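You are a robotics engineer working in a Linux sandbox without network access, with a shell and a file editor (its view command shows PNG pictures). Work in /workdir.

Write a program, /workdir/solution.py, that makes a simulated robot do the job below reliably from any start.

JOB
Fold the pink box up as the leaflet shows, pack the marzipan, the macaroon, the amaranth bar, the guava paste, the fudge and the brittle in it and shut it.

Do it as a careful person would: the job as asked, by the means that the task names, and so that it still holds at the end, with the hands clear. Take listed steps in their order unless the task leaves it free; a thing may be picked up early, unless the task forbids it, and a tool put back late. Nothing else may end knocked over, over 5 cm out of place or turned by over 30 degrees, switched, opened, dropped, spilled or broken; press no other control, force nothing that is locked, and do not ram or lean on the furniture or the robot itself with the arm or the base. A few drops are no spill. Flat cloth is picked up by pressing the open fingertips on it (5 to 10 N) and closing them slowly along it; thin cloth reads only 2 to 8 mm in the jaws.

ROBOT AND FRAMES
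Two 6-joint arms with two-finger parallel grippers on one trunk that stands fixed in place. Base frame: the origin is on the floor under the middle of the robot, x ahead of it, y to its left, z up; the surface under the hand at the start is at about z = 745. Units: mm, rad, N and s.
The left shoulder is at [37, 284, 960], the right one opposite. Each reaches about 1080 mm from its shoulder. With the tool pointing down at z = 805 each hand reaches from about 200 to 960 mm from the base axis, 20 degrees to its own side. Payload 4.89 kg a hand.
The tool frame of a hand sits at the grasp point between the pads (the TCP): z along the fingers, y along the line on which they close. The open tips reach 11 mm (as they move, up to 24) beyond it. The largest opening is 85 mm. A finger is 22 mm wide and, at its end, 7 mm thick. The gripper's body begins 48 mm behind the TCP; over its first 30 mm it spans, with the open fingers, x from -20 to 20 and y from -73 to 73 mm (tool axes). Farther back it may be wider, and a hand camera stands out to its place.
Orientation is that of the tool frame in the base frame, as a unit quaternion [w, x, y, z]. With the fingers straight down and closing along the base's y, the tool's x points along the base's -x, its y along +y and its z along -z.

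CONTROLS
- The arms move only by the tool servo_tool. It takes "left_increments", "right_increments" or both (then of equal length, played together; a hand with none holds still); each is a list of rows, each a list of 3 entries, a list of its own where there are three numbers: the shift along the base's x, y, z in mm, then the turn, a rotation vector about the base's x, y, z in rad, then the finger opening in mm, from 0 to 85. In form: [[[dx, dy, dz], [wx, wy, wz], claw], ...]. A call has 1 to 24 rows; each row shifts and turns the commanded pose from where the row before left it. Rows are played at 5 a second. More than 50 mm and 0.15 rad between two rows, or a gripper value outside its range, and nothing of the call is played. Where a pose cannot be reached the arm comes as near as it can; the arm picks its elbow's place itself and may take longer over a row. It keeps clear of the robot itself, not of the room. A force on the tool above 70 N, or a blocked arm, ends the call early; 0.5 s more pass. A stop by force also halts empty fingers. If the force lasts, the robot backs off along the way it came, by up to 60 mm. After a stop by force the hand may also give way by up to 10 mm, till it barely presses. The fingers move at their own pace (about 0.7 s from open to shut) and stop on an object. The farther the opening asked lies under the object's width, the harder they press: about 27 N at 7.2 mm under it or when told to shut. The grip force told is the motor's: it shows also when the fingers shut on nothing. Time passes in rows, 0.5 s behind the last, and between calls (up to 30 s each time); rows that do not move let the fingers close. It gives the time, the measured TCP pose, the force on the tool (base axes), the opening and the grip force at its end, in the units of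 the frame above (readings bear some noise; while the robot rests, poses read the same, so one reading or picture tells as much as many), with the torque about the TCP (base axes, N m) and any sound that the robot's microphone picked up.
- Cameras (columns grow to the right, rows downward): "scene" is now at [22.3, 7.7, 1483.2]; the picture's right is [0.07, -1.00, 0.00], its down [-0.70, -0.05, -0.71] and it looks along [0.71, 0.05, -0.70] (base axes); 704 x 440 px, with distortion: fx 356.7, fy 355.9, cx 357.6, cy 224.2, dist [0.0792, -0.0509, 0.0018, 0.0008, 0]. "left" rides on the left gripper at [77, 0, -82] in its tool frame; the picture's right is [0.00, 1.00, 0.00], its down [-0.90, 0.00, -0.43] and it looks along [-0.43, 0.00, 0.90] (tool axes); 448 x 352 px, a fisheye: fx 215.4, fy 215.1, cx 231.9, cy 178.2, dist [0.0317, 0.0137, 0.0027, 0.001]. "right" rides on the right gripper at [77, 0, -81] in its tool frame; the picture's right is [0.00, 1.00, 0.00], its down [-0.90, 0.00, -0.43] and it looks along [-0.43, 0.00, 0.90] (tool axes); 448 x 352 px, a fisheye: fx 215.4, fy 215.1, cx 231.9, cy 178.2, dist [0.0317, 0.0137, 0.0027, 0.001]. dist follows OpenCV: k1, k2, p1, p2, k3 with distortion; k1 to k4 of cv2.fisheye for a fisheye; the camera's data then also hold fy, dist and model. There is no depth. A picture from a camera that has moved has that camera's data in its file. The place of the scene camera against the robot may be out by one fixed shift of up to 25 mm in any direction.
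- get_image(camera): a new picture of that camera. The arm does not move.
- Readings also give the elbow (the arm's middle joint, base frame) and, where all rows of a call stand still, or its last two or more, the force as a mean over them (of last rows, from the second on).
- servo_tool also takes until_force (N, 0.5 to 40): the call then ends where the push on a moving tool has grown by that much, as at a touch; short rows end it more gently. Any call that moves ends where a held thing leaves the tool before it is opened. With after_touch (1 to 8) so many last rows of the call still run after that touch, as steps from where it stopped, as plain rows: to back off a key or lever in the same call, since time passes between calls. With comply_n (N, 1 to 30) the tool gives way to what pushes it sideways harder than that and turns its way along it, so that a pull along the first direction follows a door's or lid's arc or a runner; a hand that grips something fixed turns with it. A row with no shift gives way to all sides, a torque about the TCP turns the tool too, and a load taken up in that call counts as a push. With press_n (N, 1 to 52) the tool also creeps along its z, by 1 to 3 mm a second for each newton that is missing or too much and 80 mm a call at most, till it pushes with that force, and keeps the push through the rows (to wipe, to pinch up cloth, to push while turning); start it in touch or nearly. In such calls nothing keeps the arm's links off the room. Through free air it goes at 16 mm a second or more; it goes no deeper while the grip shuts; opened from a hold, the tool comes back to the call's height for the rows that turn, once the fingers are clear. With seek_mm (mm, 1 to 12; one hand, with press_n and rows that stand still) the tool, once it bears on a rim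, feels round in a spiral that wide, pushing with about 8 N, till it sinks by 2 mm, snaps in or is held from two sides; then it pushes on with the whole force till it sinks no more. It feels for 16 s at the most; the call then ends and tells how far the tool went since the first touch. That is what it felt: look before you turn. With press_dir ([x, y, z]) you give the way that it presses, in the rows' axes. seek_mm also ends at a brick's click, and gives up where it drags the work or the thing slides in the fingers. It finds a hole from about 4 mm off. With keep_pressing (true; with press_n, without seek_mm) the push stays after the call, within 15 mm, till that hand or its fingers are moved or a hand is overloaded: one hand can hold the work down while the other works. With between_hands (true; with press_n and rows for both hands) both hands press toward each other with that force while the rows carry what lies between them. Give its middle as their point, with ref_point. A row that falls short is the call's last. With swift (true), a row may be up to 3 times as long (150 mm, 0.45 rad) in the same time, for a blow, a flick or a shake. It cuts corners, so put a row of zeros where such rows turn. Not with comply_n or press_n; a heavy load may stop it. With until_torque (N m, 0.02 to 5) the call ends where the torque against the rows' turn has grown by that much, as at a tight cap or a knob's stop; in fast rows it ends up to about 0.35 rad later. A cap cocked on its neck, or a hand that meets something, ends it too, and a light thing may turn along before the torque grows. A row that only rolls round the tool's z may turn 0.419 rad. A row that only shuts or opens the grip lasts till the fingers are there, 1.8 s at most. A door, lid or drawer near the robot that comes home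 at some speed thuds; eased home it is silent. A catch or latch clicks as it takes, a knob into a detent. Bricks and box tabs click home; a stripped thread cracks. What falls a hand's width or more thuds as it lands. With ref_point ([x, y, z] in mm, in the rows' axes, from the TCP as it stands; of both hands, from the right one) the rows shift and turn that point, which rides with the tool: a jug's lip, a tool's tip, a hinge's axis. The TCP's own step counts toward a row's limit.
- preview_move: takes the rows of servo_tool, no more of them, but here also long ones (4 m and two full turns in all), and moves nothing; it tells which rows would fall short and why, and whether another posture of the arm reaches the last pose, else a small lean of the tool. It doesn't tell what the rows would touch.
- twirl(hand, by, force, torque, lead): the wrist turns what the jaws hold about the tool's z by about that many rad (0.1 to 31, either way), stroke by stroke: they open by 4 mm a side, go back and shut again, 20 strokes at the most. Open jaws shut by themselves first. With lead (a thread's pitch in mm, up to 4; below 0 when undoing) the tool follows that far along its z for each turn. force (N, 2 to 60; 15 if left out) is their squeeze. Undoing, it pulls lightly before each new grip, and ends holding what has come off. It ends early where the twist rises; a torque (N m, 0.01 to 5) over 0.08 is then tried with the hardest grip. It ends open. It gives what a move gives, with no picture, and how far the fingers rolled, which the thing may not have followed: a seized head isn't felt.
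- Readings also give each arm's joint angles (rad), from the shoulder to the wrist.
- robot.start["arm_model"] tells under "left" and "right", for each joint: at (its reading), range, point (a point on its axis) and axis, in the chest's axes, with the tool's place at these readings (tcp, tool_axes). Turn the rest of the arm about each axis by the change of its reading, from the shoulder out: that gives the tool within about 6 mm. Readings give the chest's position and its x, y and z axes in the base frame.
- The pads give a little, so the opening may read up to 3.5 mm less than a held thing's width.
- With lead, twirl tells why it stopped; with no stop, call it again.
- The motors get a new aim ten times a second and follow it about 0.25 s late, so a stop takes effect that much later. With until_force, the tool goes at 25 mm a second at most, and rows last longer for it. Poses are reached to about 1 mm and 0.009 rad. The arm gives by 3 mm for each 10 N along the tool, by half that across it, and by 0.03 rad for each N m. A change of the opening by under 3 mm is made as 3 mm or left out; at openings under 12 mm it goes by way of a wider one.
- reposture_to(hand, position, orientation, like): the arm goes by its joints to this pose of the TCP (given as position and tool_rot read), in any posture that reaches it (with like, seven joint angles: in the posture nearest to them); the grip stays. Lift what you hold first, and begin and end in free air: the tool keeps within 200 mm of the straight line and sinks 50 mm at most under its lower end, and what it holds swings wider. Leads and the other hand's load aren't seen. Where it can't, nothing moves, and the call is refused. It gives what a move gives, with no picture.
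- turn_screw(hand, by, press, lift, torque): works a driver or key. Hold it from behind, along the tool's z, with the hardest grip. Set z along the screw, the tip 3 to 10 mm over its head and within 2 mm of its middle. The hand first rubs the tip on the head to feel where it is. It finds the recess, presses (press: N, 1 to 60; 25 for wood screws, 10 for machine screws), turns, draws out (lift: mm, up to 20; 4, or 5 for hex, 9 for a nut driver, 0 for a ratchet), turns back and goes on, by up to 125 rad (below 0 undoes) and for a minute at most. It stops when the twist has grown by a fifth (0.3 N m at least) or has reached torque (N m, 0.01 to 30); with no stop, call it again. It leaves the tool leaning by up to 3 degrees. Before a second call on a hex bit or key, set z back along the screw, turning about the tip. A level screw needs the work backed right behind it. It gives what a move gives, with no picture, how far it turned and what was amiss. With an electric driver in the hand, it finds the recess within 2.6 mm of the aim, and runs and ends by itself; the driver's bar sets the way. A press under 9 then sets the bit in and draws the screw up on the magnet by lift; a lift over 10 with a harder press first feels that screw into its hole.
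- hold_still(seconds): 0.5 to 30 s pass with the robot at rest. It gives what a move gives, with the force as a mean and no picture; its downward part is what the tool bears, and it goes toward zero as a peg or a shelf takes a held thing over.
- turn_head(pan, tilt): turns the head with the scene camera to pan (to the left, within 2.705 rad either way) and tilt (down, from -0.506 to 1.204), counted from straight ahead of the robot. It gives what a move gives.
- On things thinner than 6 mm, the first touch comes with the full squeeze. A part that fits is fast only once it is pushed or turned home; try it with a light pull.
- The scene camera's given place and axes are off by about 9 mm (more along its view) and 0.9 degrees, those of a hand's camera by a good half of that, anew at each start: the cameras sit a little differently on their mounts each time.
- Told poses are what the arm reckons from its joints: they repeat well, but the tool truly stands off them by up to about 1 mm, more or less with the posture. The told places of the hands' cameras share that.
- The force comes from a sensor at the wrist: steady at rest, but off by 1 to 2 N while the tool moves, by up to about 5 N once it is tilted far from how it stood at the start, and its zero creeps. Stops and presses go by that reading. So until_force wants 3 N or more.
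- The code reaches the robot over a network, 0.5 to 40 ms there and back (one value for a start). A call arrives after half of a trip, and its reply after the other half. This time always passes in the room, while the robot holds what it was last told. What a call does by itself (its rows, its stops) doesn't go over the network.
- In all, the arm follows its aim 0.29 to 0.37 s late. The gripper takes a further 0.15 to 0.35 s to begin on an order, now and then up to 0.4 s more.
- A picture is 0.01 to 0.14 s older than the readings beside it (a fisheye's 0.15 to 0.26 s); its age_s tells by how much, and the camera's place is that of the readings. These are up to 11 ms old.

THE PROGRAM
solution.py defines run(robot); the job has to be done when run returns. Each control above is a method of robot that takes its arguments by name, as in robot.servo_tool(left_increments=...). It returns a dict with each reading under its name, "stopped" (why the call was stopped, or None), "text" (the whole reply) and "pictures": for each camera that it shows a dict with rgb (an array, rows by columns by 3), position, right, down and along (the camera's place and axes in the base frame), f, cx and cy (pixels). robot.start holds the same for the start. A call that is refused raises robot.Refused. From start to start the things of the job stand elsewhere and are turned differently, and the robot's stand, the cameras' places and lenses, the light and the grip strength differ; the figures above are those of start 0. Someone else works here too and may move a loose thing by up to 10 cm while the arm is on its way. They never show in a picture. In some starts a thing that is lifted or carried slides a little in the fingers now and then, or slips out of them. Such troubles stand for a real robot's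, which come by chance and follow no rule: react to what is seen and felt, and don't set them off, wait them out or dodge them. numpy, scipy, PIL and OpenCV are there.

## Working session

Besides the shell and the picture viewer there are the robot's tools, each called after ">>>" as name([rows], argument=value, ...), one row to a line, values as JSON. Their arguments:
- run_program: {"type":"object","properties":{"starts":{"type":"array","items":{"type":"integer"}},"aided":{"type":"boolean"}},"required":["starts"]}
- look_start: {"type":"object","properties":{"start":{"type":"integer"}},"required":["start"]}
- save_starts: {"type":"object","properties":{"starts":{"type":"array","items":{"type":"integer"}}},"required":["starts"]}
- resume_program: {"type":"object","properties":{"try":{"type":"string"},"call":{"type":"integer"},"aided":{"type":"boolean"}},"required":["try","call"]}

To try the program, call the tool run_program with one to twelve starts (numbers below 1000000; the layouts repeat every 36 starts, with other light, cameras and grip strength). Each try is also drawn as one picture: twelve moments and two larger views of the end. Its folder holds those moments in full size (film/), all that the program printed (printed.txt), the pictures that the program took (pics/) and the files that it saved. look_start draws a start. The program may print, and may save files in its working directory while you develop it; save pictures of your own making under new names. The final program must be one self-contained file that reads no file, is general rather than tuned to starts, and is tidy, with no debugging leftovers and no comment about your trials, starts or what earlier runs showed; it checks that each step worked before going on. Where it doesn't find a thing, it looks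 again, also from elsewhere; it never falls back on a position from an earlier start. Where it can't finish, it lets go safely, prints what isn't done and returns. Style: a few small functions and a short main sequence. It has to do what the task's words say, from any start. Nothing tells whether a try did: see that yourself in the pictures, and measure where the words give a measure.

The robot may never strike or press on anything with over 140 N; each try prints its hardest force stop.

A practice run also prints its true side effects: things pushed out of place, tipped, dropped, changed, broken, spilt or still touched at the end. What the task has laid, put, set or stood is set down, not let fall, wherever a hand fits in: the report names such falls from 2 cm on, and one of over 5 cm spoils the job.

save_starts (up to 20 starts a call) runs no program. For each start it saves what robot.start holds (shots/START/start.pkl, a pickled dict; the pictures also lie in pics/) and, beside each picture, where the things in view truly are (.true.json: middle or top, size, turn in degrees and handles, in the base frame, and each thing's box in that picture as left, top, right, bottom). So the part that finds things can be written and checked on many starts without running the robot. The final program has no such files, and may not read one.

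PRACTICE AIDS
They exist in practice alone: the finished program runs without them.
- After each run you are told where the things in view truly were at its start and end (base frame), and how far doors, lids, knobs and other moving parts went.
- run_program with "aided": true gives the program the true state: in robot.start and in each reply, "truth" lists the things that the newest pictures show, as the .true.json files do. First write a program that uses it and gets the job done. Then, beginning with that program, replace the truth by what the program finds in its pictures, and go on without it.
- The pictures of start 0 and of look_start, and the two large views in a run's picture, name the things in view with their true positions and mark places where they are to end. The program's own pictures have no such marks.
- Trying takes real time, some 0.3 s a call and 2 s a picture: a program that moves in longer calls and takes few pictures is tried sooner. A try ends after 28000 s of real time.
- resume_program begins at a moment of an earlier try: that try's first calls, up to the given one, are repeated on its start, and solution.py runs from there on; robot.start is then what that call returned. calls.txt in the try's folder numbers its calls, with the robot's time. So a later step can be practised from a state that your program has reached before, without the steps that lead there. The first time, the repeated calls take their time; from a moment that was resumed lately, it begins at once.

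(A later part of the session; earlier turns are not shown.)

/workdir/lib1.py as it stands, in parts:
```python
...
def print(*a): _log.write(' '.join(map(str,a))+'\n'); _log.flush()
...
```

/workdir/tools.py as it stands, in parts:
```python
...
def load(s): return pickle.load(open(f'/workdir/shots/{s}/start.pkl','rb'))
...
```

```bash
cd /workdir && for s in 38 34; do echo "=== $s"; grep -v "joints allow" runs/026_start$s/log.txt | grep -E "LOOK|evidence|sweets|FAILED|LOST|ASTRAY|STOPPED|goal|cmd|edge|grip |   at |NOTE" | cut -c1-170; done
```

```text
=== 38
[3.8] LOOK [835.5 227.2  16.3] q0.48 err [-8.5  3.2  0.3] box 844 224 y16 
   sweets  | marz 1.07 e1 | maca 1.02 e1 | amar 1.09 e1 | guav 1.03 e1 | fudg 1.07 e1 | brit 1.13 e2
[11.3] LOOK [836.4 227.2  16.3] q0.56 err [-7.6  3.2  0.3] box 844 224 y16 
goal [780. 223. -15.]
[22.3] LOOK [824.1 215.9   3.7] q0.39 err [-2.9 -0.1  0.7] box 827 216 y3 
[24.3] LOOK [819.7 220.6   3. ] q0.51 err [-7.3  4.6 -0. ] box 827 216 y3 
   cmd [-73.   0. -41.] moved [-17.  -7. -13.] gain 2.20
[34.9] LOOK [792.6 209.1  -9.8] q0.51 err [-7.4  4.1  0.2] box 800 205 y-10 
   cmd [-87.   5. -40.] moved [-27. -12. -13.] gain 2.20
[44.8] LOOK [787.2 223.2 -13.2] q0.52 err [-7.8  3.2 -0.2] box 795 220 y-13 
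   cmd [-28.  31. -11.] moved [-5. 14. -3.] gain 2.20
[57.6] LOOK [791.2 217.9 -13.5] q0.42 err [-3.8 -2.1 -0.5] box 795 220 y-13 
   sweets  | marz 1.00 e4 | maca 0.87 e4 | amar 0.93 e3 | guav 0.86 e3 | fudg 0.79 e5 | brit 0.92 e3
[57.6] LOOK [795.4 219.2 -13.4] q0.00 err [ 0.4 -0.8 -0.4] box 795 220 y-13 
   edge 678 mounts [[0.7, 2.9, 5.4, -0.6, -0.6, -0.1], [-1.5, -0.3, 8.3, 0.2, 0.3, -0.1]]
goal [782. 225. -15.]
[73.4] LOOK [784.5 224.8 -14.4] q0.87 err [ 0.5 -1.2 -0.4] box 784 226 y-14 
   cmd [-17.   8.  -2.] moved [-11.   6.  -1.] gain 1.47
[87.0] LOOK [784.5 226.7 -14.4] q0.86 err [ 0.5  0.7 -0.4] box 784 226 y-14 
[102.1] LOOK [785.7 224.2 -14.7] q0.71 err [ 0.7 -1.8  0.3] box 785 226 y-15 ls=80 
   evidence 0.86 {('side', -1): 79}
[108.7] at edge z -1.1 |l [110 10 3] F[6 0 2] g61 box 785 227 y-15 ls=80 
[126.5] LOOK [784.3 225.2 -14.9] q0.52 err [-0.7 -1.8 -0.9] box 785 227 y-14 ls=80 rs=79 
   evidence 0.91 {('side', 1): 79}
[135.0] LOOK [785.4 225.5 -14.2] q0.66 err [ 1.4 -1.5 -0.2] box 784 227 y-14 ls=80 rbe=84 rs=79 
   evidence 0.91 {('ear', 1, 1): 86}
   STOPPED stopped in row 21 (left hand): the held thing left the tool; the commanded pose is now the
[144.8] LOOK [786.2 224.9 -14.8] q0.82 err [ 0.2 -2.1 -0.8] box 786 227 y-14 lbe=88 ls=80 rs=79 
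   evidence 0.89 {('ear', -1, 1): 86}
   ASTRAY right [  0.1  -1.2 -10.6]
[150.1] LOOK [784.9 227.5 -14.7] q0.81 err [-1.1  0.5 -0.7] box 786 227 y-14 lbe=88 rbe=84 
[160.1] LOOK [785.4 227.4 -14.7] q0.74 err [-0.6  0.4 -0.7] box 786 227 y-14 lbe=88 ls=80 rbe=84 rs=79 
[169.1] LOOK [785.4 227.8 -15.2] q0.67 err [-0.6  0.8 -0.2] box 786 227 y-15 lbe=88 ls=80 rbe=84 rfe=83 rs=80 
   evidence 0.91 {('ear', 1, -1): 86}
[177.8] LOOK [788.2 230.4 -15.2] q0.73 err [ 0.2  3.4 -0.2] box 788 227 y-15 lbe=88 lfe=84 ls=81 rbe=84 rfe=83 rs=80 
   evidence 0.89 {('ear', -1, -1): 86}
   ASTRAY left [ 0.3  0.  -5.9]
[184.4] side grip |l [-92 35 16] F[-1 0 0] g3 box 787 227 y-15 lbe=88 lfe=84 ls=90 rfe=83 
[201.8] LOOK [788.8 230.2 -14.5] q0.69 err [0.8 2.2 0.5] box 788 228 y-15 fw=40 lbe=88 lfe=86 ls=90 rfe=83 
   evidence 0.90 {'front': 39, ('side', -1): 90}
[218.6] LOOK [789.8 228.8 -14.6] q0.90 err [0.8 0.8 0.4] box 789 228 y-15 fw=51 iw=19 lbe=88 lfe=87 ls=90 rfe=83 wt=52 
   evidence 0.93 {'front': 51, 'top': 48, 'inner': 24}
   ASTRAY left [  0.1  -0.4 -10. ]
[253.2] LOOK [789.8 230.3 -15.3] q0.53 err [-1.2  1.3 -0.3] box 791 229 y-15 fw=90 iw=85 lbe=88 lfe=90 ls=90 rbe=84 rs=90 wt=94 
   evidence 0.95 {'front': 89, 'top': 90, 'inner': 88, ('side', -1): 89, ('side', 1): 89}
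goal [790. 170.  31.]
[267.9] LOOK [791.3 171.1  29.6] q0.69 err [-2.7  0.1 -0.4] box 794 171 y30 fw=89 iw=87 lbe=88 lfe=90 ls=90 rfe=90 rs=90 wt=92 
[277.1] LOOK [793.1 169.6  29.7] q0.80 err [-0.9 -1.4 -0.3] box 794 171 y30 fw=89 iw=87 lfe=90 ls=90 rbe=84 rfe=90 rs=90 wt=92 
[295.6] LOOK [800.3 169.   27.5] q0.66 err [-0.7 -3.  -0.5] box 801 172 y28 fw=89 iw=86 lfe=90 ls=90 rbe=85 rfe=90 rs=90 wt=93 
   evidence 0.89 {'back': 35}
[335.4] LOOK [802.3 172.9  27.6] q0.74 err [2.3 0.9 0.6] box 800 172 y27 fw=89 iw=86 lfe=90 ls=90 rbe=85 rfe=90 rs=90 wt=93 
   evidence 0.85 {('flap', -1): 94}
   STOPPED stopped in row 10 (left hand): the held thing left the tool; the commanded pose is now the
[376.0] LOOK [797.3 171.1  28.2] q0.73 err [-0.7 -0.9  0.2] box 798 172 y28 fw=89 iw=86 lfe=90 ls=90 rbe=85 rfe=90 rs=90 wt=93 
   evidence 0.94 {('flap', 1): 94}
[409.4] LOOK [799.7 170.9  29.9] q0.39 err [ 0.7 -1.1  1.9] box 799 172 y28 fw=89 iw=86 lfe=90 ls=90 rbe=84 rfe=90 rs=90 wt=93 
[411.6] LOOK [801.9 171.   30.5] q0.45 err [ 2.9 -1.   2.5] box 799 172 y28 fw=89 iw=86 lfe=90 ls=90 rbe=84 rfe=90 rs=90 wt=93 
   evidence 0.87 {('flap', 0): 80}
   ASTRAY right [  1.7  -0.4 -10.7]
[418.9] LOOK [795.1 173.4  27.6] q0.52 err [-3.9  1.4 -0.4] box 799 172 y28 fw=89 iw=86 lfe=90 ls=90 lf=84 rfe=90 rs=90 wt=93 
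   sweets  | marz 1.06 e2 | maca 0.92 e1 | amar 0.85 e1 | guav 0.38 e15 | fudg 0.46 e28 | brit 0.38 e247 z0
   grip marzipan 41.1 3.4
[439.1] LOOK [795.4 173.6  27.8] q0.65 err [-3.6  1.6 -0.2] box 799 172 y28 fw=89 iw=86 lfe=90 ls=90 lf=84 rfe=90 rs=90 wt=93 
   at marzipan [ 38. -28.  11.] -105.0 0
   sweets  | maca 0.92 e3 | amar 0.93 e1 | guav 1.03 e1 | fudg 0.27 e133 | brit 0.39 e166 z0
   grip macaroon 42.9 18.2
[460.1] LOOK [795.2 173.6  27.9] q0.61 err [-3.8  1.6 -0.1] box 799 172 y28 fw=89 iw=86 lfe=90 ls=90 lf=84 rfe=90 rs=90 wt=93 
   at macaroon [-33. -27.  13.] -115.0 0
   sweets  | amar 0.95 e1 | guav 0.74 e1 | fudg 0.90 e2 | brit 0.90 e2
   grip amaranth bar 34.1 22.1
   STOPPED stopped in row 3 (right hand): the force on the tool changed by as much as was asked; the 
[482.7] LOOK [809.7 146.3  27.3] q0.63 err [-3.3  3.3 -0.7] box 813 143 y28 fw=89 iw=86 lbe=88 ls=90 lf=84 rbe=84 rs=90 wt=93 
   at amaranth bar [36. 35. 12.] -153.0 0
   sweets  | guav 1.00 e1 | fudg 0.76 e2 | brit 0.94 e4
   grip guava paste 28.3 3.3
[505.1] LOOK [811.  145.1  27.5] q0.65 err [-2.   2.1 -0.5] box 813 143 y28 fw=89 iw=86 lfe=90 ls=90 lf=84 rfe=90 rs=90 wt=93 
   at guava paste [-36.   4.  12.] -153.0 0
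   sweets  | fudg 1.15 e1 | brit 1.04 e2
   grip fudge 28.1 21.8
   STOPPED stopped in row 1 (right hand): the force on the tool changed by as much as was asked; the 
[527.0] LOOK [810.4 145.2  27.4] q0.67 err [-2.6  2.2 -0.6] box 813 143 y28 fw=89 iw=86 lfe=90 ls=90 lf=84 rfe=90 rs=90 wt=93 
   at fudge [38. 71. 17.] -153.0 90
   sweets  | brit 0.98 e1
   grip brittle 32.0 21.4
[548.7] LOOK [810.3 145.   27.3] q0.65 err [-2.7  2.  -0.7] box 813 143 y28 fw=89 iw=86 lfe=90 ls=90 lf=84 rfe=90 rs=90 wt=93 
   at brittle [-34.  58.  11.] -153.0 0
[577.7] LOOK [811.8 147.3  26.8] q0.93 err [ 0.8 -0.7 -0.2] box 811 148 y27 fw=89 iw=86 lfe=90 lid=92 lf=88 rfe=90 wt=93 
   evidence 0.84 {'back': 90, 'lid': 91}
=== 34
[3.7] LOOK [798.9 270.6  28.7] q0.49 err [-1.1  2.6 -0.3] box 800 268 y29 
   sweets  | marz 1.15 e4 | maca 1.00 e4 | amar 1.02 e2 | guav 0.78 e2 | fudg 0.90 e2 | brit 0.83 e1
[11.5] LOOK [800.6 263.8  29. ] q0.52 err [ 0.6 -4.2 -0. ] box 800 268 y29 
goal [682. 190. -15.]
[23.9] LOOK [758.8 248.1  11.8] q0.54 err [-0.2 -3.9  0.8] box 759 252 y11 
   cmd [-154.    0.  -57.] moved [-42. -16. -17.] gain 2.20
[36.1] LOOK [704.6 227.5  -7.2] q0.34 err [-3.4  6.5 -0.2] box 708 221 y-7 
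[38.3] LOOK [705.6 219.3  -8. ] q0.50 err [-2.4 -1.7 -1. ] box 708 221 y-7 
   cmd [-157.    0.  -59.] moved [-53. -29. -20.] gain 2.20
[48.0] LOOK [683.  168.8 -15.1] q0.36 err [ 2.  -4.2 -0.1] box 681 173 y-15 
[50.1] LOOK [677.5 171.1 -16.3] q0.44 err [-3.5 -1.9 -1.3] box 681 173 y-15 
   cmd [-52. -64. -15.] moved [-28. -48.  -8.] gain 1.45
[63.0] LOOK [677.2 167.8 -15.3] q0.35 err [-3.8 -5.2 -0.3] box 681 173 y-15 
   sweets  | marz 1.09 e3 | maca 0.95 e4 | amar 0.94 e4 | guav 0.77 e4 | fudg 0.79 e5 | brit 0.72 e5
[63.0] LOOK [680.3 171.2 -15.9] q0.00 err [-0.7 -1.8 -0.9] box 681 173 y-15 
   edge 580 mounts [[-4.7, -1.8, 7.4, -0.2, -0.4, -0.2], [2.9, -3.0, 10.8, -0.4, -0.3, 0.3]]
goal [684. 190. -15.]
[78.9] LOOK [685.3 187.3 -15. ] q0.79 err [ 0.3 -1.7  0. ] box 685 189 y-15 
   cmd [ 5. 24.  1.] moved [ 5. 16.  1.] gain 1.36
[93.3] LOOK [685.1 188.9 -15.1] q0.88 err [ 0.1 -0.1 -0.1] box 685 189 y-15 
[108.6] LOOK [686.1 186.4 -15.4] q0.71 err [-0.9 -2.6 -0.4] box 687 189 y-15 ls=80 
   evidence 0.86 {('side', -1): 79}
[115.2] at edge z -1.6 |l [110 11 3] F[7 -1 1] g61 box 687 190 y-15 ls=80 
   ASTRAY left [-3.8  2.1  0.5]
[134.4] LOOK [686.1 187.6 -15.4] q0.75 err [ 0.1 -2.4 -0.4] box 686 190 y-15 ls=80 rs=78 
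   evidence 0.91 {('side', 1): 79}
[143.3] LOOK [685.6 188.3 -15.1] q0.76 err [-0.4 -1.7 -1.1] box 686 190 y-14 ls=80 rbe=87 rs=79 
   evidence 0.90 {('ear', 1, 1): 86}
   STOPPED stopped in row 22 (left hand): the held thing left the tool; the commanded pose is now the
[152.5] LOOK [687.4 186.9 -15.8] q0.81 err [-0.6 -2.1 -0.8] box 688 189 y-15 lbe=86 ls=80 rs=79 
   evidence 0.88 {('ear', -1, 1): 86}
   ASTRAY right [-0.8 -0.5 -9.1]
[157.9] LOOK [686.1 189.1 -15.5] q0.82 err [-1.9  0.1 -0.5] box 688 189 y-15 lbe=86 rbe=87 
[169.2] LOOK [686.4 189.6 -15.6] q0.70 err [-1.6  0.6 -0.6] box 688 189 y-15 lbe=86 ls=80 rbe=87 rs=79 
[177.8] LOOK [685.7 191.3 -16.4] q0.73 err [-1.3  0.3 -0.4] box 687 191 y-16 lbe=86 ls=80 rbe=87 rfe=83 rs=79 
   evidence 0.91 {('ear', 1, -1): 86}
[186.6] LOOK [689.2 192.5 -16.1] q0.75 err [ 0.2  1.5 -0.1] box 689 191 y-16 lbe=86 lfe=84 ls=80 rbe=87 rfe=83 rs=79 
   evidence 0.90 {('ear', -1, -1): 86}
[192.3] side grip |l [-92 35 15] F[0 -1 0] g3 box 687 190 y-16 lbe=86 lfe=84 ls=90 rfe=83 
[209.4] LOOK [689.1 192.5 -16. ] q0.71 err [0.1 1.5 0. ] box 689 191 y-16 fw=40 lbe=86 lfe=86 ls=90 rfe=83 
   evidence 0.89 {'front': 39, ('side', -1): 90}
[225.8] LOOK [687.3 192.4 -16.4] q0.85 err [-1.7  1.4 -0.4] box 689 191 y-16 fw=51 iw=22 lbe=86 lfe=87 ls=90 rfe=83 wt=50 
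   evidence 0.93 {'front': 51, 'top': 48, 'inner': 24}
   ASTRAY left [ -0.4   0.3 -10.4]
[261.4] LOOK [689.7 191.1 -16.9] q0.62 err [-0.3  0.1 -0.9] box 690 191 y-16 fw=90 iw=85 lbe=86 lfe=90 ls=90 rbe=87 rs=90 wt=94 
   evidence 0.96 {'front': 89, 'top': 90, 'inner': 88, ('side', -1): 89, ('side', 1): 89}
goal [704. 170.  20.]
[275.2] LOOK [703.7 169.2  19.1] q0.64 err [-2.3  0.2 -0.9] box 706 169 y20 fw=89 iw=87 lfe=90 ls=90 rbe=87 rfe=90 rs=90 wt=92 
[285.1] LOOK [706.1 165.2  19.4] q0.81 err [ 0.1 -3.8 -0.6] box 706 169 y20 fw=90 iw=85 lfe=90 ls=90 rbe=87 rfe=90 rs=90 wt=94 
[303.8] LOOK [711.5 167.1  16.8] q0.61 err [-0.5 -2.9 -0.2] box 712 170 y17 fw=89 iw=85 lfe=90 ls=90 rbe=87 rfe=90 rs=90 wt=94 
   evidence 0.87 {'back': 35}
[344.2] LOOK [712.6 169.1  16.5] q0.87 err [ 0.6 -0.9 -0.5] box 712 170 y17 fw=89 iw=85 lfe=90 ls=90 rbe=87 rfe=90 rs=90 wt=94 
   evidence 0.81 {('flap', -1): 94}
[384.2] LOOK [709.1 169.2  16.9] q0.79 err [-0.9 -0.8 -0.1] box 710 170 y17 fw=89 iw=85 lfe=90 ls=90 rbe=87 rfe=90 rs=90 wt=94 
   evidence 0.94 {('flap', 1): 94}
[418.8] LOOK [710.8 167.8  18.4] q0.48 err [ 0.8 -1.2  1.4] box 710 169 y17 fw=89 iw=85 lfe=90 ls=90 rbe=87 rfe=90 rs=90 wt=95 
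   evidence 0.87 {('flap', 0): 80}
   ASTRAY right [ 0.  -1.9 -9.4]
[426.2] LOOK [706.4 171.2  16.8] q0.71 err [-3.6  2.2 -0.2] box 710 169 y17 fw=90 iw=85 lfe=90 ls=90 lf=84 rfe=90 rs=90 wt=95 
   sweets  | marz 1.19 e1 | maca 0.86 e4 | amar 1.02 e2 | guav 0.74 e6 | fudg 0.83 e32 | brit 0.69 e132
   grip marzipan 41.2 3.4
[447.6] LOOK [706.  171.4  16.8] q0.70 err [-4.   2.4 -0.2] box 710 169 y17 fw=90 iw=85 lfe=90 ls=90 lf=84 rfe=90 rs=90 wt=95 
   at marzipan [ 40. -28.  11.] 13.0 0
   sweets  | maca 0.94 e3 | amar 1.00 e4 | guav 0.87 e4 | fudg 0.86 e30 | brit 0.59 e131
   grip macaroon 42.8 18.7
[468.9] LOOK [706.3 171.2  16.8] q0.73 err [-3.7  2.2 -0.2] box 710 169 y17 fw=90 iw=85 lfe=90 ls=90 lf=84 rfe=90 rs=90 wt=95 
   at macaroon [-32. -27.  13.] 12.0 0
   sweets  | amar 1.06 e2 | guav 0.77 e2 | fudg 0.93 e4 | brit 0.90 e3
   grip amaranth bar 34.0 17.9
[492.6] LOOK [706.4 171.3  16.8] q0.71 err [-3.6  2.3 -0.2] box 710 169 y17 fw=90 iw=85 lfe=90 ls=90 lf=84 rfe=90 rs=90 wt=95 
   at amaranth bar [39.  2. 12.] 17.0 0
   sweets  | guav 0.64 e2 | fudg 0.91 e5 | brit 0.90 e1
   sweets  | guav 0.64 e2 | fudg 0.90 e4 | brit 0.91 e3
   grip guava paste 29.6 1.8
[518.5] LOOK [706.6 171.1  16.9] q0.73 err [-3.4  2.1 -0.1] box 710 169 y17 fw=90 iw=85 lfe=90 ls=90 lf=84 rfe=90 rs=90 wt=95 
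   at guava paste [-34.   2.  12.] 17.0 0
   sweets  | fudg 1.00 e3 | brit 0.83 e3
   grip fudge 27.9 18.9
[541.0] LOOK [706.5 171.3  16.8] q0.75 err [-3.5  2.3 -0.2] box 710 169 y17 fw=90 iw=85 lfe=90 ls=90 lf=84 rfe=90 rs=90 wt=95 
   at fudge [40. 57. 12.] 17.0 0
   sweets  | brit 0.83 e1
   grip brittle 31.9 19.2
[563.0] LOOK [706.1 171.4  16.7] q0.69 err [-3.9  2.4 -0.3] box 710 169 y17 fw=90 iw=85 lfe=90 ls=90 lf=84 rfe=90 rs=90 wt=95 
   at brittle [-33.  58.  11.] 17.0 0
[592.8] LOOK [710.1 174.2  16.3] q0.92 err [ 1.1 -0.8 -0.7] box 709 175 y17 fw=90 iw=85 lfe=90 lid=92 lf=88 rfe=90 wt=94 
   evidence 0.94 {'back': 90, 'lid': 91}
```

```bash
cd /workdir && grep -v "joints allow" runs/026_start38/log.txt | sed -n '/grip macaroon/,$p' | cut -c1-200; echo; sed -n '1,400p' runs/026_start38/calls.txt | awk '$0 ~ /4[67][0-9]\./' | cut -c1-220 | head -30
```

```text
   grip macaroon 42.9 18.2
[455.3] down macaroon |r [-35 -27 10] F[1 0 1] g43 box 799 172 y28 fw=89 iw=86 lbe=88 lfe=90 ls=90 rfe=90 rs=90 wt=93 
[460.1] LOOK [795.2 173.6  27.9] q0.61 err [-3.8  1.6 -0.1] box 799 172 y28 fw=89 iw=86 lfe=90 ls=90 lf=84 rfe=90 rs=90 wt=93 
   at macaroon [-33. -27.  13.] -115.0 0
   sweets  | amar 0.95 e1 | guav 0.74 e1 | fudg 0.90 e2 | brit 0.90 e2
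   grip amaranth bar 34.1 22.1
   STOPPED stopped in row 3 (right hand): the force on the tool changed by as much as was asked; the 
[478.1] down amaranth bar |r [37 4 16] F[2 1 0] g34 box 813 143 y28 bw=29 iw=86 lbe=88 ls=90 rbe=84 rfe=90 rs=90 wt=93 
[482.7] LOOK [809.7 146.3  27.3] q0.63 err [-3.3  3.3 -0.7] box 813 143 y28 fw=89 iw=86 lbe=88 ls=90 lf=84 rbe=84 rs=90 wt=93 
   at amaranth bar [36. 35. 12.] -153.0 0
   sweets  | guav 1.00 e1 | fudg 0.76 e2 | brit 0.94 e4
   grip guava paste 28.3 3.3
[500.6] down guava paste |r [-35 3 12] F[0 1 1] g28 box 813 143 y28 bw=29 fw=89 iw=86 lbe=88 lfe=90 ls=90 rs=90 wt=93 
[505.1] LOOK [811.  145.1  27.5] q0.65 err [-2.   2.1 -0.5] box 813 143 y28 fw=89 iw=86 lfe=90 ls=90 lf=84 rfe=90 rs=90 wt=93 
   at guava paste [-36.   4.  12.] -153.0 0
   sweets  | fudg 1.15 e1 | brit 1.04 e2
   grip fudge 28.1 21.8
   STOPPED stopped in row 1 (right hand): the force on the tool changed by as much as was asked; the 
[522.1] down fudge |r [37 58 30] F[1 0 0] g28 box 813 143 y28 bw=29 iw=86 lbe=88 ls=90 rbe=84 rfe=90 rs=90 wt=93 
[527.0] LOOK [810.4 145.2  27.4] q0.67 err [-2.6  2.2 -0.6] box 813 143 y28 fw=89 iw=86 lfe=90 ls=90 lf=84 rfe=90 rs=90 wt=93 
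   at fudge [38. 71. 17.] -153.0 90
   sweets  | brit 0.98 e1
   grip brittle 32.0 21.4
[543.7] down brittle |r [-35 58 13] F[1 0 0] g32 box 813 143 y28 bw=29 iw=86 lbe=88 lfe=90 ls=90 rbe=84 rs=90 wt=93 
[548.7] LOOK [810.3 145.   27.3] q0.65 err [-2.7  2.  -0.7] box 813 143 y28 fw=89 iw=86 lfe=90 ls=90 lf=84 rfe=90 rs=90 wt=93 
   at brittle [-34.  58.  11.] -153.0 0
[558.7] shut 164 |l [0 -46 97] F[-1 1 -1] g0 |r [-20 -105 26] F[0 0 -1] g0 box 811 147 y27 fw=89 iw=86 lfe=90 llw=96 lid=73 lf=84 rfe=90 wt=93 
[561.9] tucked |l [0 -45 97] F[-2 1 0] g0 |r [-21 -79 70] F[0 -1 -1] g0 box 811 147 y27 fw=89 iw=86 lfe=90 llw=96 lid=73 lf=114 rfe=90 wt=93 
[564.3] out |l [0 -49 82] F[-1 1 0] g0 |r [-21 -126 69] F[-1 0 0] g0 box 811 148 y27 fw=89 iw=86 lfe=90 llw=96 lid=79 lf=96 rlw=94 wt=93 
[566.5] pressed |l [0 -53 49] F[-1 0 3] g0 |r [-21 -126 70] F[-1 0 0] g0 box 811 148 y27 fw=89 iw=86 lfe=90 llw=96 lid=92 lf=89 rfe=90 wt=93 
[577.7] LOOK [811.8 147.3  26.8] q0.93 err [ 0.8 -0.7 -0.2] box 811 148 y27 fw=89 iw=86 lfe=90 lid=92 lf=88 rfe=90 wt=93 
   evidence 0.84 {'back': 90, 'lid': 91}

246 460.1 s servo_tool
247 460.1 s get_image
248 463.1 s servo_tool
249 463.1 s get_image
250 464.6 s servo_tool
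251 464.6 s get_image
252 466.4 s servo_tool
253 468.4 s servo_tool
254 469.6 s servo_tool
255 470.6 s servo_tool
256 473.8 s servo_tool
257 475.6 s servo_tool
258 478.1 s servo_tool
259 479.1 s servo_tool
```

```bash
cd /workdir && for s in 57 67 41; do echo "=== $s"; grep -v "joints allow" runs/026_start$s/log.txt | grep -E "LOOK|evidence|sweets|FAILED|LOST|ASTRAY|STOPPED|goal|cmd|edge [0-9]|grip [a-z]|   at |NOTE" | sed -E 's/ box .*//' | cut -c1-120 | tr '\n' ';' | sed 's/  */ /g'; echo; done
```

```text
=== 57
[5.8] LOOK [859.1 332. 1.5] q0.73 err [ 0.1 -5. 0.5]; sweets | marz 1.23 e4 | maca 1.01 e3 | amar 1.06 e3 | guav 0.80 e4 | fudg 1.02 e5 | brit 0.95 e4;[13.2] LOOK [859.7 335.5 1.4] q0.75 err [ 0.7 -1.5 0.4];goal [734. 309. -15.];[24.7] LOOK [781.4 328.1 -6.4] q0.66 err [ 0.4 -1.9 0.6]; cmd [-163. 0. -21.] moved [-78. -7. -8.] gain 1.99;[35.9] LOOK [737.3 322.1 -12.5] q0.55 err [ 1.3 -1.9 0.5]; cmd [-94. 0. -17.] moved [-44. -6. -6.] gain 2.09;[49.1] LOOK [734.7 319.8 -12.6] q0.57 err [-1.3 -4.2 0.4]; sweets | marz 0.99 e2 | maca 0.87 e2 | amar 0.95 e1 | guav 0.72 e2 | fudg 0.88 e1 | brit 0.88 e4;[49.1] LOOK [734.9 322.5 -12.5] q0.00 err [-1.1 -1.5 0.5]; edge 628 mounts [[4.2, -5.0, 4.5, -0.0, -0.3, -0.3], [-0.5, -3.5, 2.9, -0.1, 0.3, 0.1]];goal [732. 312. -15.];[65.3] LOOK [734.4 325. -12.2] q0.86 err [-1.6 1. 0.8];[80.8] LOOK [735.5 325.4 -12.5] q0.73 err [-1.5 1.4 0.5]; evidence 0.86 {('side', -1): 79};[105.9] LOOK [735.2 323. -12.7] q0.62 err [-0.8 -2. -0.7]; evidence 0.94 {('side', 1): 79}; STOPPED stopped in row 21 (left hand): the held thing left the tool; the commanded pose is now the;[115.4] LOOK [734.9 324. -12.1] q0.73 err [-1.1 -1. -0.1]; evidence 0.91 {('ear', 1, 1): 86}; STOPPED stopped in row 22 (left hand): the held thing left the tool; the commanded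 pose is now the;[124.7] LOOK [736.3 324.2 -12.5] q0.79 err [-0.7 -0.8 -0.5]; evidence 0.88 {('ear', -1, 1): 86}; ASTRAY right [ 0.5 -0.5 -11.1];[130.1] LOOK [737.7 323.7 -12.2] q0.73 err [ 0.7 -1.3 -0.2];[140.9] LOOK [736.5 324.4 -12.5] q0.71 err [-0.5 -0.6 0.5];[149.3] LOOK [735.8 324.3 -12.8] q0.67 err [-1.2 -0.7 0.2]; evidence 0.90 {('ear', 1, -1): 86};[158.3] LOOK [739. 324.4 -12.4] q0.66 err [ 0. -0.6 0.6]; evidence 0.85 {('ear', -1, -1): 86}; ASTRAY left [-0.6 0.1 -4.4];[183.6] LOOK [739.9 325.9 -11.7] q0.67 err [-1.1 -0.1 0.3]; evidence 0.86 {'front': 39, ('side', -1): 90};[199.7] LOOK [738.4 328. -12.3] q0.81 err [-2.6 2. -0.3]; evidence 0.92 {'front': 51, 'top': 48, 'inner': 24}; ASTRAY left [-0. 0. -9.7];[236.9] LOOK [738.6 326.9 -12.3] q0.61 err [-2.4 -0.1 -0.3]; evidence 0.92 {'front': 89, 'top': 90, 'inner': 88, ('side', -1): 89, ('side', 1): 89};goal [746. 212. 25.];[250.8] LOOK [749.2 213.1 25.7] q0.69 err [0.2 0.1 0.7];[260.8] LOOK [747.7 212.2 25.2] q0.79 err [-1.3 -0.8 0.2];[279.7] LOOK [753.1 212. 22.9] q0.69 err [-2.9 -2. -0.1]; evidence 0.89 {'back': 35};[319.5] LOOK [755.9 214.6 23.7] q0.74 err [0.9 0.6 0.7]; evidence 0.82 {('flap', -1): 94};[361.4] LOOK [751.1 214.2 23.7] q0.77 err [-2.9 0.2 -0.3]; evidence 0.94 {('flap', 1): 94};[395.6] LOOK [751.5 213.1 25. ] q0.42 err [-2.5 0.1 1. ]; evidence 0.81 {('flap', 0): 80}; ASTRAY right [ -0.4 -0.5 -10.1];[403.1] LOOK [750.3 214. 23.6] q0.58 err [-3.7 1. -0.4]; sweets | marz 1.14 e2 | maca 1.05 e7 | amar 1.03 e3 | guav 0.76 e6 | fudg 0.71 e33 | brit 0.47 e135; grip marzipan 41.2 1.9;[425.3] LOOK [751. 214.3 23.8] q0.58 err [-3. 1.3 -0.2]; at marzipan [ 37. -27. 11.] 104.0 0; sweets | maca 1.10 e5 | amar 1.05 e3 | guav 0.84 e4 | fudg 0.76 e31 | brit 0.45 e223; grip macaroon 42.4 18.1;[448.6] LOOK [751.2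 214.2 23.8] q0.61 err [-2.8 1.2 -0.2]; at macaroon [-29. -27. 13.] 98.0 0; sweets | amar 0.92 e1 | guav 1.00 e3 | fudg 0.87 e3 | brit 0.84 e5; grip amaranth bar 34.0 18.8;[473.8] LOOK [751. 214.3 23.8] q0.60 err [-3. 1.3 -0.2]; at amaranth bar [38. 4. 12.] 23.0 0; sweets | guav 1.10 e2 | fudg 0.81 e5 | brit 0.79 e2; grip guava paste 29.6 2.1;[499.0] LOOK [750.9 214.3 23.8] q0.60 err [-3.1 1.3 -0.2]; at guava paste [-34. 4. 12.] 24.0 0; sweets | fudg 0.95 e3 | brit 0.72 e4; grip fudge 27.9 18.8;[522.5] LOOK [752.5 214.7 23.8] q0.59 err [-1.5 1.7 -0.2]; at fudge [37. 60. 12.] 24.0 0; sweets | brit 0.84 e2; grip brittle 31.9 18.2;[546.2] LOOK [753.7 214.9 23.6] q0.54 err [-0.3 1.9 -0.4]; at brittle [-35. 60. 11.] 23.0 0;[576.2] LOOK [752.1 218.9 23.2] q0.77 err [0.1 0.9 0.2]; evidence 0.82 {'back': 90, 'lid': 91};
=== 67
[4.2] LOOK [751.3 198.1 28.2] q0.63 err [7.3 2.1 0.2]; sweets | marz 1.24 e6 | maca 0.98 e1 | amar 1.02 e6 | guav 0.79 e87 | fudg 0.33 e341 z3 | brit 0.71 e25;[10.0] LOOK [751. 199.6 28.2] q0.68 err [7. 3.6 0.2]; sweets | marz 1.21 e6 | maca 0.97 e3 | amar 1.00 e6 | guav 0.82 e4 | fudg 0.77 e22 | brit 0.70 e25;[19.0] LOOK [750.5 199.5 28.3] q0.79 err [6.5 3.5 0.3];goal [688. 190. -15.];[29.9] LOOK [703.3 197.4 5.6] q0.65 err [7.3 1.4 0.6]; cmd [-81. 0. -56.] moved [-47. -2. -23.] gain 2.12;[40.8] LOOK [701.1 179.3 -13.2] q0.72 err [ 6.1 1.3 -0.2]; cmd [-32. -16. -44.] moved [ -2. -18. -19.] gain 2.19;[50.4] LOOK [687.2 193.8 -14.2] q0.70 err [ 6.2 0.8 -0.2]; cmd [-29. 23. -4.] moved [-14. 15. -1.] gain 1.80;[63.3] LOOK [685.4 190.5 -14.2] q0.44 err [ 4.4 -2.5 -0.2]; sweets | marz 1.14 e1 | maca 0.87 e5 | amar 0.97 e2 | guav 0.80 e4 | fudg 0.61 e28 | brit 0.67 e30;[63.3] LOOK [681.5 192.4 -14.4] q0.00 err [ 0.5 -0.6 -0.4]; edge 578 mounts [[-1.1, -4.1, -3.2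, 0.2, -0.4, 0.1], [1.3, -5.8, 6.4, -0.4, 0.2, -0.1]];goal [682. 190. -15.];[76.9] LOOK [681.2 193.7 -14.2] q0.88 err [ 0.2 -0.3 -0.2];[92.0] LOOK [682.5 191.3 -14.5] q0.79 err [ 0.5 -2.7 0.5]; evidence 0.86 {('side', -1): 79}; ASTRAY left [-4.6 1.5 -0. ];[117.2] LOOK [682.4 193.6 -14.2] q0.81 err [ 1.4 -1.4 -0.2]; evidence 0.93 {('side', 1): 79};[125.7] LOOK [681.2 192.8 -13.9] q0.77 err [ 1.2 -2.2 0.1]; evidence 0.92 {('ear', 1, 1): 86};[136.1] LOOK [683.6 191.8 -14.7] q0.88 err [ 0.6 -2.2 0.3]; evidence 0.87 {('ear', -1, 1): 86}; ASTRAY right [-1.8 -0.2 -6.9];[141.4] LOOK [682.4 193.7 -14.7] q0.76 err [-0.6 -0.3 0.3];[151.4] LOOK [683.5 194.1 -14.8] q0.73 err [0.5 0.1 0.2];[159.8] LOOK [682.4 194.7 -15. ] q0.73 err [-0.6 0.7 -0. ]; evidence 0.91 {('ear', 1, -1): 86};[168.4] LOOK [683.7 195.1 -14.9] q0.69 err [-0.3 1.1 0.1]; evidence 0.90 {('ear', -1, -1): 86}; ASTRAY left [ 0.1 -0.3 -4.4];[192.6] LOOK [684.2 195.4 -14.9] q0.79 err [0.2 0.4 0.1]; evidence 0.88 {'front': 39, ('side', -1): 90};[208.3] LOOK [683.4 196.8 -15. ] q0.82 err [-0.6 1.8 -0. ]; evidence 0.91 {'front': 51, 'top': 48, 'inner': 24}; ASTRAY left [ -0.3 0.9 -10. ];[243.1] LOOK [685.3 196.8 -15.3] q0.57 err [-0.7 0.8 -0.3]; evidence 0.97 {'front': 89, 'top': 90, 'inner': 88, ('side', -1): 89, ('side', 1): 89};goal [702. 170. 20.];[256.7] LOOK [701.1 170.1 19.6] q0.76 err [-0.9 0.1 -0.4];[265.8] LOOK [702.6 168.3 19.7] q0.84 err [ 0.6 -1.7 -0.3];[284.1] LOOK [708.8 168.7 17.6] q0.75 err [ 0.8 -1.3 0.6]; evidence 0.91 {'back': 35};[323.2] LOOK [708.6 171.1 17.3] q0.81 err [0.6 1.1 0.3]; evidence 0.77 {('flap', -1): 94};[362.9] LOOK [706.6 170.1 17.6] q0.79 err [-0.4 0.1 -0.4]; evidence 0.93 {('flap', 1): 94};[397.8] LOOK [707.7 170.3 18.8] q0.48 err [0.7 0.3 0.8]; evidence 0.89 {('flap', 0): 80}; ASTRAY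 right [-0.9 0.3 -7.1];[405.0] LOOK [704.5 171.6 17.5] q0.71 err [-2.5 1.6 -0.5]; sweets | marz 1.16 e1 | maca 0.96 e2 | amar 0.99 e0 | guav 0.86 e20 | fudg 0.67 e30 | brit 0.75 e130; STOPPED stopped in row 1 (right hand): the held thing left the tool; the commanded pose is now the; grip marzipan 41.2 1.6;[427.6] LOOK [705.6 171.5 17.3] q0.76 err [-1.4 1.5 -0.7]; at marzipan [ 36. -26. 11.] 3.0 0; sweets | maca 0.98 e2 | amar 0.98 e2 | guav 0.86 e2 | fudg 0.29 e44 | brit 0.63 e128; grip macaroon 42.8 17.9;[449.4] LOOK [705. 171.7 17.5] q0.72 err [-2. 1.7 -0.5]; at macaroon [-33. -27. 13.] 1.0 0; sweets | amar 1.04 e0 | guav 0.77 e0 | fudg 0.87 e2 | brit 0.90 e3; grip amaranth bar 34.0 16.9;[472.3] LOOK [704.8 171.6 17.4] q0.73 err [-2.2 1.6 -0.6]; at amaranth bar [38. 2. 12.] 17.0 0; sweets | guav 0.92 e0 | fudg 0.85 e4 | brit 0.91 e1; grip guava paste 29.7 2.4;[496.3] LOOK [705.2 171.9 17.3] q0.77 err [-1.8 1.9 -0.7]; at guava paste [-35. 3. 12.] 17.0 0; sweets | fudg 0.97 e1 | brit 1.00 e3; grip fudge 28.3 17.8;[519.2] LOOK [707.2 172.4 17.3] q0.80 err [ 0.2 2.4 -0.7]; at fudge [36. 59. 12.] 17.0 0; sweets | brit 1.00 e1; grip brittle 32.0 17.3;[542.0] LOOK [705.4 171.9 17.6] q0.77 err [-1.6 1.9 -0.4]; at brittle [-31. 59. 11.] 17.0 0;[570.9] LOOK [706.3 176. 16.8] q0.92 err [ 0.3 0. -0.2]; evidence 0.93 {'back': 90, 'lid': 91};
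=== 41
[4.3] LOOK [727.7 303.4 -28.1] q0.56 err [-2.3 -6.6 -0.1]; sweets | marz 1.08 e6 | maca 0.93 e4 | amar 0.90 e7 | guav 0.61 e409 | fudg 0.74 e9 | brit 0.59 e125;[12.3] LOOK [731.6 309.5 -27.5] q0.37 err [ 1.6 -0.5 0.5];[14.4] LOOK [730.9 311.6 -27.9] q0.40 err [0.9 1.6 0.1];goal [682. 257. -15.];[25.0] LOOK [698.5 311.3 -21.4] q0.42 err [1.5 1.3 0.6]; cmd [-64. 0. 17.] moved [-32. -0. 7.] gain 2.00;[36.0] LOOK [679. 258.7 -16.3] q0.43 err [1. 1.7 0.7]; cmd [ -33. -108. 13.] moved [-19. -53. 5.] gain 1.90;[49.3] LOOK [675. 254.8 -17.5] q0.44 err [-3. -2.2 -0.5]; sweets | marz 1.06 e2 | maca 0.82 e4 | amar 0.77 e4 | guav 0.58 e3 | fudg 0.51 e27 | brit 0.56 e136;[49.3] LOOK [678.4 256.7 -17. ] q0.00 err [ 0.4 -0.3 -0. ]; edge 578 mounts [[2.6, -0.9, 3.3, -0.6, 0.1, -0.0], [0.8, -5.8, 9.3, 0.0, 0.3, -0.0]];goal [682. 262. -15.];[64.1] LOOK [678.3 257.9 -16.8] q0.81 err [0.3 0.9 0.2];[79.4] LOOK [679.2 258. -16.9] q0.69 err [ 0.2 -0. 0.1]; evidence 0.83 {('side', -1): 79}; ASTRAY left [-4.1 0.9 -0.5];[105.1] LOOK [677.2 255.6 -17.1] q0.76 err [-0.8 -3.4 -0.1]; evidence 0.92 {('side', 1): 79};[114.4] LOOK [677.6 259.9 -15.5] q0.66 err [ 0.6 0.9 -0.5]; evidence -0.66 {('ear', 1, 1): 86};[123.3] LOOK [676.6 258. -15.2] q0.75 err [ 0.6 -2. -0.2]; evidence 0.91 {('ear', 1, 1): 86};[132.6] LOOK [677.8 257.1 -15.8] q0.79 err [-0.2 -1.9 0.2]; evidence 0.88 {('ear', -1, 1): 86}; ASTRAY right [-1.1 -1.3 -9.5];[138.0] LOOK [677.1 259.1 -15.7] q0.78 err [-0.9 0.1 0.3];[148.9] LOOK [677.4 260. -15.7] q0.75 err [-0.6 1. 0.3];[157.4] LOOK [678. 260. -16.1] q0.70 err [-0. -0. -0.1]; evidence 0.90 {('ear', 1, -1): 86};[166.1] LOOK [680. 263. -15.9] q0.63 err [1. 3. 0.1]; evidence 0.90 {('ear', -1, -1): 86};[189.7] LOOK [681.3 263.7 -15.2] q0.59 err [ 1.3 3.7 -0.2]; evidence 0.84 {'front':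 39, ('side', -1): 90};[205.8] LOOK [678.7 263.7 -15.3] q0.78 err [-2.3 2.7 -0.3]; evidence 0.93 {'front': 51, 'top': 48, 'inner': 24}; ASTRAY left [-0.3 -0.3 -8.2];[242.3] LOOK [681.3 265.3 -15.1] q0.52 err [-0.7 2.3 -0.1]; evidence 0.95 {'front': 89, 'top': 90, 'inner': 88, ('side', -1): 89, ('side', 1): 89};goal [702. 170. 20.];[255.6] LOOK [704.3 171.8 20.3] q0.64 err [1.3 0.8 0.3];[265.1] LOOK [702.4 169.6 19.8] q0.77 err [-1.6 -1.4 -0.2];[284.2] LOOK [707.6 168.9 17.7] q0.66 err [-1.4 -2.1 -0.3]; evidence 0.91 {'back': 35};[323.8] LOOK [707. 170.3 17.7] q0.73 err [-1. -0.7 -0.3]; evidence 0.77 {('flap', -1): 94};[363.4] LOOK [705.6 170.9 18.6] q0.75 err [-1.4 -0.1 0.6]; evidence 0.93 {('flap', 1): 94};[396.6] LOOK [707. 170.9 19.6] q0.42 err [-0. -1.1 1.6]; evidence 0.86 {('flap', 0): 80}; ASTRAY right [-0.8 0.4 -8.9];[404.1] LOOK [705.4 174.3 17.9] q0.61 err [-1.6 3.3 -0.1]; sweets | marz 1.17 e0 | maca 0.91 e1 | amar 1.02 e1 | guav 0.88 e5 | fudg 0.58 e29 | brit 0.70 e132; STOPPED stopped in row 1 (right hand): the held thing left the tool; the commanded pose is now the; grip marzipan 41.2 2.9;[425.8] LOOK [705. 174.2 18. ] q0.62 err [-2. 3.2 -0. ]; at marzipan [ 37. -27. 11.] -1.0 0; sweets | maca 1.00 e1 | amar 0.94 e2 | guav 0.81 e20 | fudg 0.72 e30 | brit 0.56 e127; grip macaroon 42.8 19.3;[447.4] LOOK [709. 175.4 18.4] q0.61 err [2. 4.4 0.4]; at macaroon [-37. -27. 13.] -3.0 0; sweets | amar 1.03 e1 | guav 0.81 e1 | fudg 0.86 e3 | brit 0.84 e3; grip amaranth bar 34.4 18.5;[470.8] LOOK [705.4 174.2 18.1] q0.66 err [-1.6 3.2 0.1]; at amaranth bar [42. 3. 12.] 18.0 0; sweets | guav 0.66 e1 | fudg 0.84 e4 | brit 0.85 e1; grip guava paste 28.9 2.7;[493.7] LOOK [706.8 174.2 18. ] q0.65 err [-0.2 3.2 0. ]; at guava paste [-35. 4. 12.] 18.0 0; sweets | fudg 0.93 e1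 | brit 0.77 e3; grip fudge 28.9 17.0;[515.5] LOOK [705.1 174.1 18.1] q0.63 err [-1.9 3.1 0.1]; at fudge [40. 57. 12.] 19.0 0; sweets | brit 0.92 e1; grip brittle 31.9 19.1;[537.2] LOOK [708.3 175. 18.2] q0.69 err [1.3 4. 0.2]; at brittle [-37. 58. 11.] 18.0 0;[568.1] LOOK [707.8 177.7 17.9] q0.89 err [ 1.8 0.7 -0.1]; evidence 0.94 {'back': 90, 'lid': 91};
```

```bash
cd /workdir && ls runs/026_start38 runs/026_start38/pics | head -30; ls runs/026_start38/pics | wc -l; cat dp.py tools.py | head -80; sed -n 1,60p pt.py
```

```text
runs/026_start38:
calls.txt
data.pkl
film
film.png
log.txt
pics
printed.txt
solution.py

runs/026_start38/pics:
000_left.json
000_left.png
000_right.json
000_right.png
000_scene.json
000_scene.png
002_left.json
002_left.png
003_right.json
003_right.png
005_left.json
005_left.png
006_right.json
006_right.png
009_left.json
009_left.png
010_right.json
010_right.png
019_left.json
134
import pickle, cv2, numpy as np
def recs(path):
    f=open(path,'rb'); o=[]
    while True:
        try: r=pickle.load(f)
        except EOFError: break
        for c,p in r['pics'].items(): p['rgb']=cv2.imdecode(p['rgb'],1)[...,::-1].copy()
        o.append(r)
    return o
import numpy as np, pickle, json, cv2
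from PIL import Image, ImageDraw
def load(s): return pickle.load(open(f'/workdir/shots/{s}/start.pkl','rb'))
def truth(s,c='scene'): return json.load(open(f'/workdir/shots/{s}/pics/000_{c}.true.json'))['things']
def sheet(ims,cols,path,labels=None):
    h=max(i.shape[0] for i in ims); w=max(i.shape[1] for i in ims)
    rows=(len(ims)+cols-1)//cols
    out=np.zeros((rows*h,cols*w,3),np.uint8)
    for k,i in enumerate(ims):
        r,c=divmod(k,cols); out[r*h:r*h+i.shape[0],c*w:c*w+i.shape[1]]=i
        if labels: cv2.putText(out,str(labels[k]),(c*w+4,r*h+16),cv2.FONT_HERSHEY_SIMPLEX,0.55,(255,255,0),2)
    Image.fromarray(out).save(path)
def up(i,k): return cv2.resize(i,None,fx=k,fy=k,interpolation=cv2.INTER_CUBIC)
def rays(p,uv):
    uv=np.asarray(uv,float).reshape(-1,1,2)
    K=np.array([[p['f'],0,p['cx']],[0,p['fy'],p['cy']],[0,0,1.]])
    d=np.array(p['dist'],float)
    n=(cv2.fisheye.undistortPoints(uv,K,d) if p['model']=='fisheye' else cv2.undistortPoints(uv,K,d)).reshape(-1,2)
    R=np.array([p['right'],p['down'],p['along']])
    return np.c_[n,np.ones(len(n))]@R
def onplane(p,uv,z):
    r=rays(p,uv); o=np.array(p['position'])
    return o+r*((z-o[2])/r[:,2])[:,None]
def project(p,X):
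    X=np.asarray(X,float); sh=X.shape[:-1]
    R=np.array([p['right'],p['down'],p['along']])
    c=(X.reshape(-1,3)-np.array(p['position']))@R.T
    d=p['dist']
    if p['model']=='fisheye':
        r=np.hypot(c[:,0],c[:,1])+1e-9; th=np.arctan2(r,c[:,2]); t2=th*th
        td=th*(1+t2*(d[0]+t2*(d[1]+t2*(d[2]+t2*d[3]))))
        x,y=c[:,0]/r*td,c[:,1]/r*td
    else:
        z=np.maximum(c[:,2],1e-3)
        a,b=c[:,0]/z,c[:,1]/z; r2=np.minimum(a*a+b*b,2.5)
        k=1+r2*(d[0]+r2*(d[1]+r2*d[4]))
        x=a*k+2*d[2]*a*b+d[3]*(r2+2*a*a); y=b*k+d[2]*(r2+2*b*b)+2*d[3]*a*b
    return np.c_[p['f']*x+p['cx'],p['fy']*y+p['cy']].reshape(*sh,2)
def ortho(p,o,ex,ey,w,h,s=1.0):
    """picture of plane o + u ex + v ey, s px per mm"""
    u,v=np.meshgrid(np.arange(int(w*s))/s,np.arange(int(h*s))/s)
    X=np.array(o)+u[...,None]*np.array(ex)+v[...,None]*np.array(ey)
    uv=project(p,X).astype(np.float32)
    return cv2.remap(p['rgb'],uv[...,0],uv[...,1],cv2.INTER_CUBIC)
def loadpic(path):
    p=json.load(open(path.replace('.png','.json'))); p['rgb']=np.array(Image.open(path).convert('RGB')); return p
from views import *
import time
exec(open('/workdir/src/a_core.py').read()+open('/workdir/src/b_see.py').read()+open('/workdir/src/b_sweets.py').read()+open('/workdir/src/b_eyes.py').read())
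NAME={'front wall':'front','wall top':'top','inner wall':'inner','back wall':'back','lid':'lid','lid flap':('flap',0),'left lid wing':('flap',-1),'right lid wing':('flap',1),'left side':('side',-1),'right side':('side',1),'left front ear':('ear',-1,-1),'left back ear':('ear',-1,1),'right front ear':('ear',1,-1),'right back ear':('ear',1,1)}
def tplace(r): t=r['truth']['pink box']; return vec(*t['centre'][:2],t['yaw'])
def tfolds(r): return {NAME[k[9:]]:t['now'] for k,t in r['truth'].items() if 'now' in t}
def edge_of(run): l=int(run.split('start')[1])%36; return 680 if l in(2,32) else 630 if l in(6,8,9,19,21,26,27,28,29,30) else 580
def draw(v,place,folds,k=2):
    im=up(np.asarray(v.picture['rgb']),k); o=box_outlines(place,folds); m,rim,n=v.silhouette(o); px=v.project(stacked(o))
    for p,f in zip(px,rim): cv2.circle(im,tuple(np.int32(np.clip(p*k+(k-1)/2,-9,3000))),1,(0,255,0) if f else (0,0,255),-1)
    return im
V=allviews(); RUNS=sorted({r['run'] for r in V})
def calibrate(run):
    R=[r for r in V if r['run']==run and r['tag']=='calib']; M={h:np.zeros(6) for h in HANDS}
    if not R: return None,None,None,None
    vs=[View(r['pics'][h],M[h],edge_of(run)) for r in R for h in HANDS]
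    p,q=fit_box(vs,tplace(R[0])+(4,-4,1),{},40,list(M.values()))
    return M,p-tplace(R[0]),q,vs
located=lambda e,p,q:setattr(e,'q',q); stock=lambda *a:None; say=lambda *a:None
```

```bash
cd /workdir && cat > /tmp/q1.py <<'E'
import sys; sys.path.insert(0,'/workdir')
import pickle, numpy as np
def recs(p):
    f=open(p,'rb')
    while True:
        try: yield pickle.load(f)
        except EOFError: return
for r in recs('/workdir/runs/026_start38/data.pkl'):
    if 455<r['t']<485:
        print(r['t'], r['tag'], r['state']['place'], {n:(t['centre'],t['yaw'],t['tilt'],t['t']) for n,t in r['truth'].items() if n in('amaranth bar','marzipan')}, r['state']['sweets']['amaranth bar'])
    if 390<r['t']<420:
        print(r['t'],{n:t.get('now') for n,t in r['truth'].items() if 'now' in t})
E
python /tmp/q1.py
```

```text
409.4 {'pink box left back ear': 87.9, 'pink box left side': 89.5, 'pink box left lid wing': 168.5, 'pink box back wall': 0.7, 'pink box left front ear': 89.6, 'pink box lid': 9.8, 'pink box front wall': 89.4, 'pink box right back ear': 84.3, 'pink box right side': 89.5, 'pink box right lid wing': 166.0, 'pink box wall top': 92.8, 'pink box inner wall': 86.4, 'pink box right front ear': 89.6, 'pink box lid flap': 84.4}
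411.6 {'pink box left back ear': 87.9, 'pink box left side': 89.5, 'pink box left lid wing': 168.5, 'pink box back wall': 0.7, 'pink box left front ear': 89.6, 'pink box lid': 9.8, 'pink box front wall': 89.4, 'pink box right back ear': 84.3, 'pink box right side': 89.5, 'pink box right lid wing': 166.0, 'pink box wall top': 92.8, 'pink box inner wall': 86.4, 'pink box right front ear': 89.6, 'pink box lid flap': 84.4}
418.9 {'pink box left back ear': 87.9, 'pink box left side': 89.5, 'pink box left lid wing': 168.5, 'pink box back wall': 0.7, 'pink box left front ear': 89.6, 'pink box lid': 9.8, 'pink box front wall': 89.4, 'pink box right back ear': 84.3, 'pink box right side': 89.5, 'pink box right lid wing': 166.0, 'pink box wall top': 92.8, 'pink box inner wall': 86.4, 'pink box right front ear': 89.6, 'pink box lid flap': 84.4}
460.1 down macaroon [795.44608618 173.56978011  27.8426535 ] {'marzipan': ([842.0, 167.0, 756.0], -105.0, 0, None), 'amaranth bar': ([837.0, -177.0, 763.0], -109.0, 0, None)} (np.float64(0.9273679354751354), array([ 836., -176.,    9.]), 70)
463.1 down macaroon [795.23252608 173.608611    27.85086383] {'marzipan': ([842.0, 167.0, 756.0], -105.0, 0, None), 'amaranth bar': ([837.0, -177.0, 763.0], -109.0, 0, None)} (np.float64(0.9273679354751354), array([ 836., -176.,    9.]), 70)
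464.6 down macaroon [795.23252608 173.608611    27.85086383] {'marzipan': ([842.0, 167.0, 756.0], -105.0, 0, None), 'amaranth bar': ([837.0, -177.0, 763.0], -109.0, 0, None)} (np.float64(0.9273679354751354), array([ 836., -176.,    9.]), 70)
482.7 down amaranth bar [795.23252608 173.608611    27.85086383] {'marzipan': ([857.0, 139.0, 756.0], -105.0, 0, None), 'amaranth bar': ([826.0, 194.0, 757.0], -153.0, 0, None)} (np.float64(0.9530254987561647), array([ 836., -176.,    9.]), 70)
```

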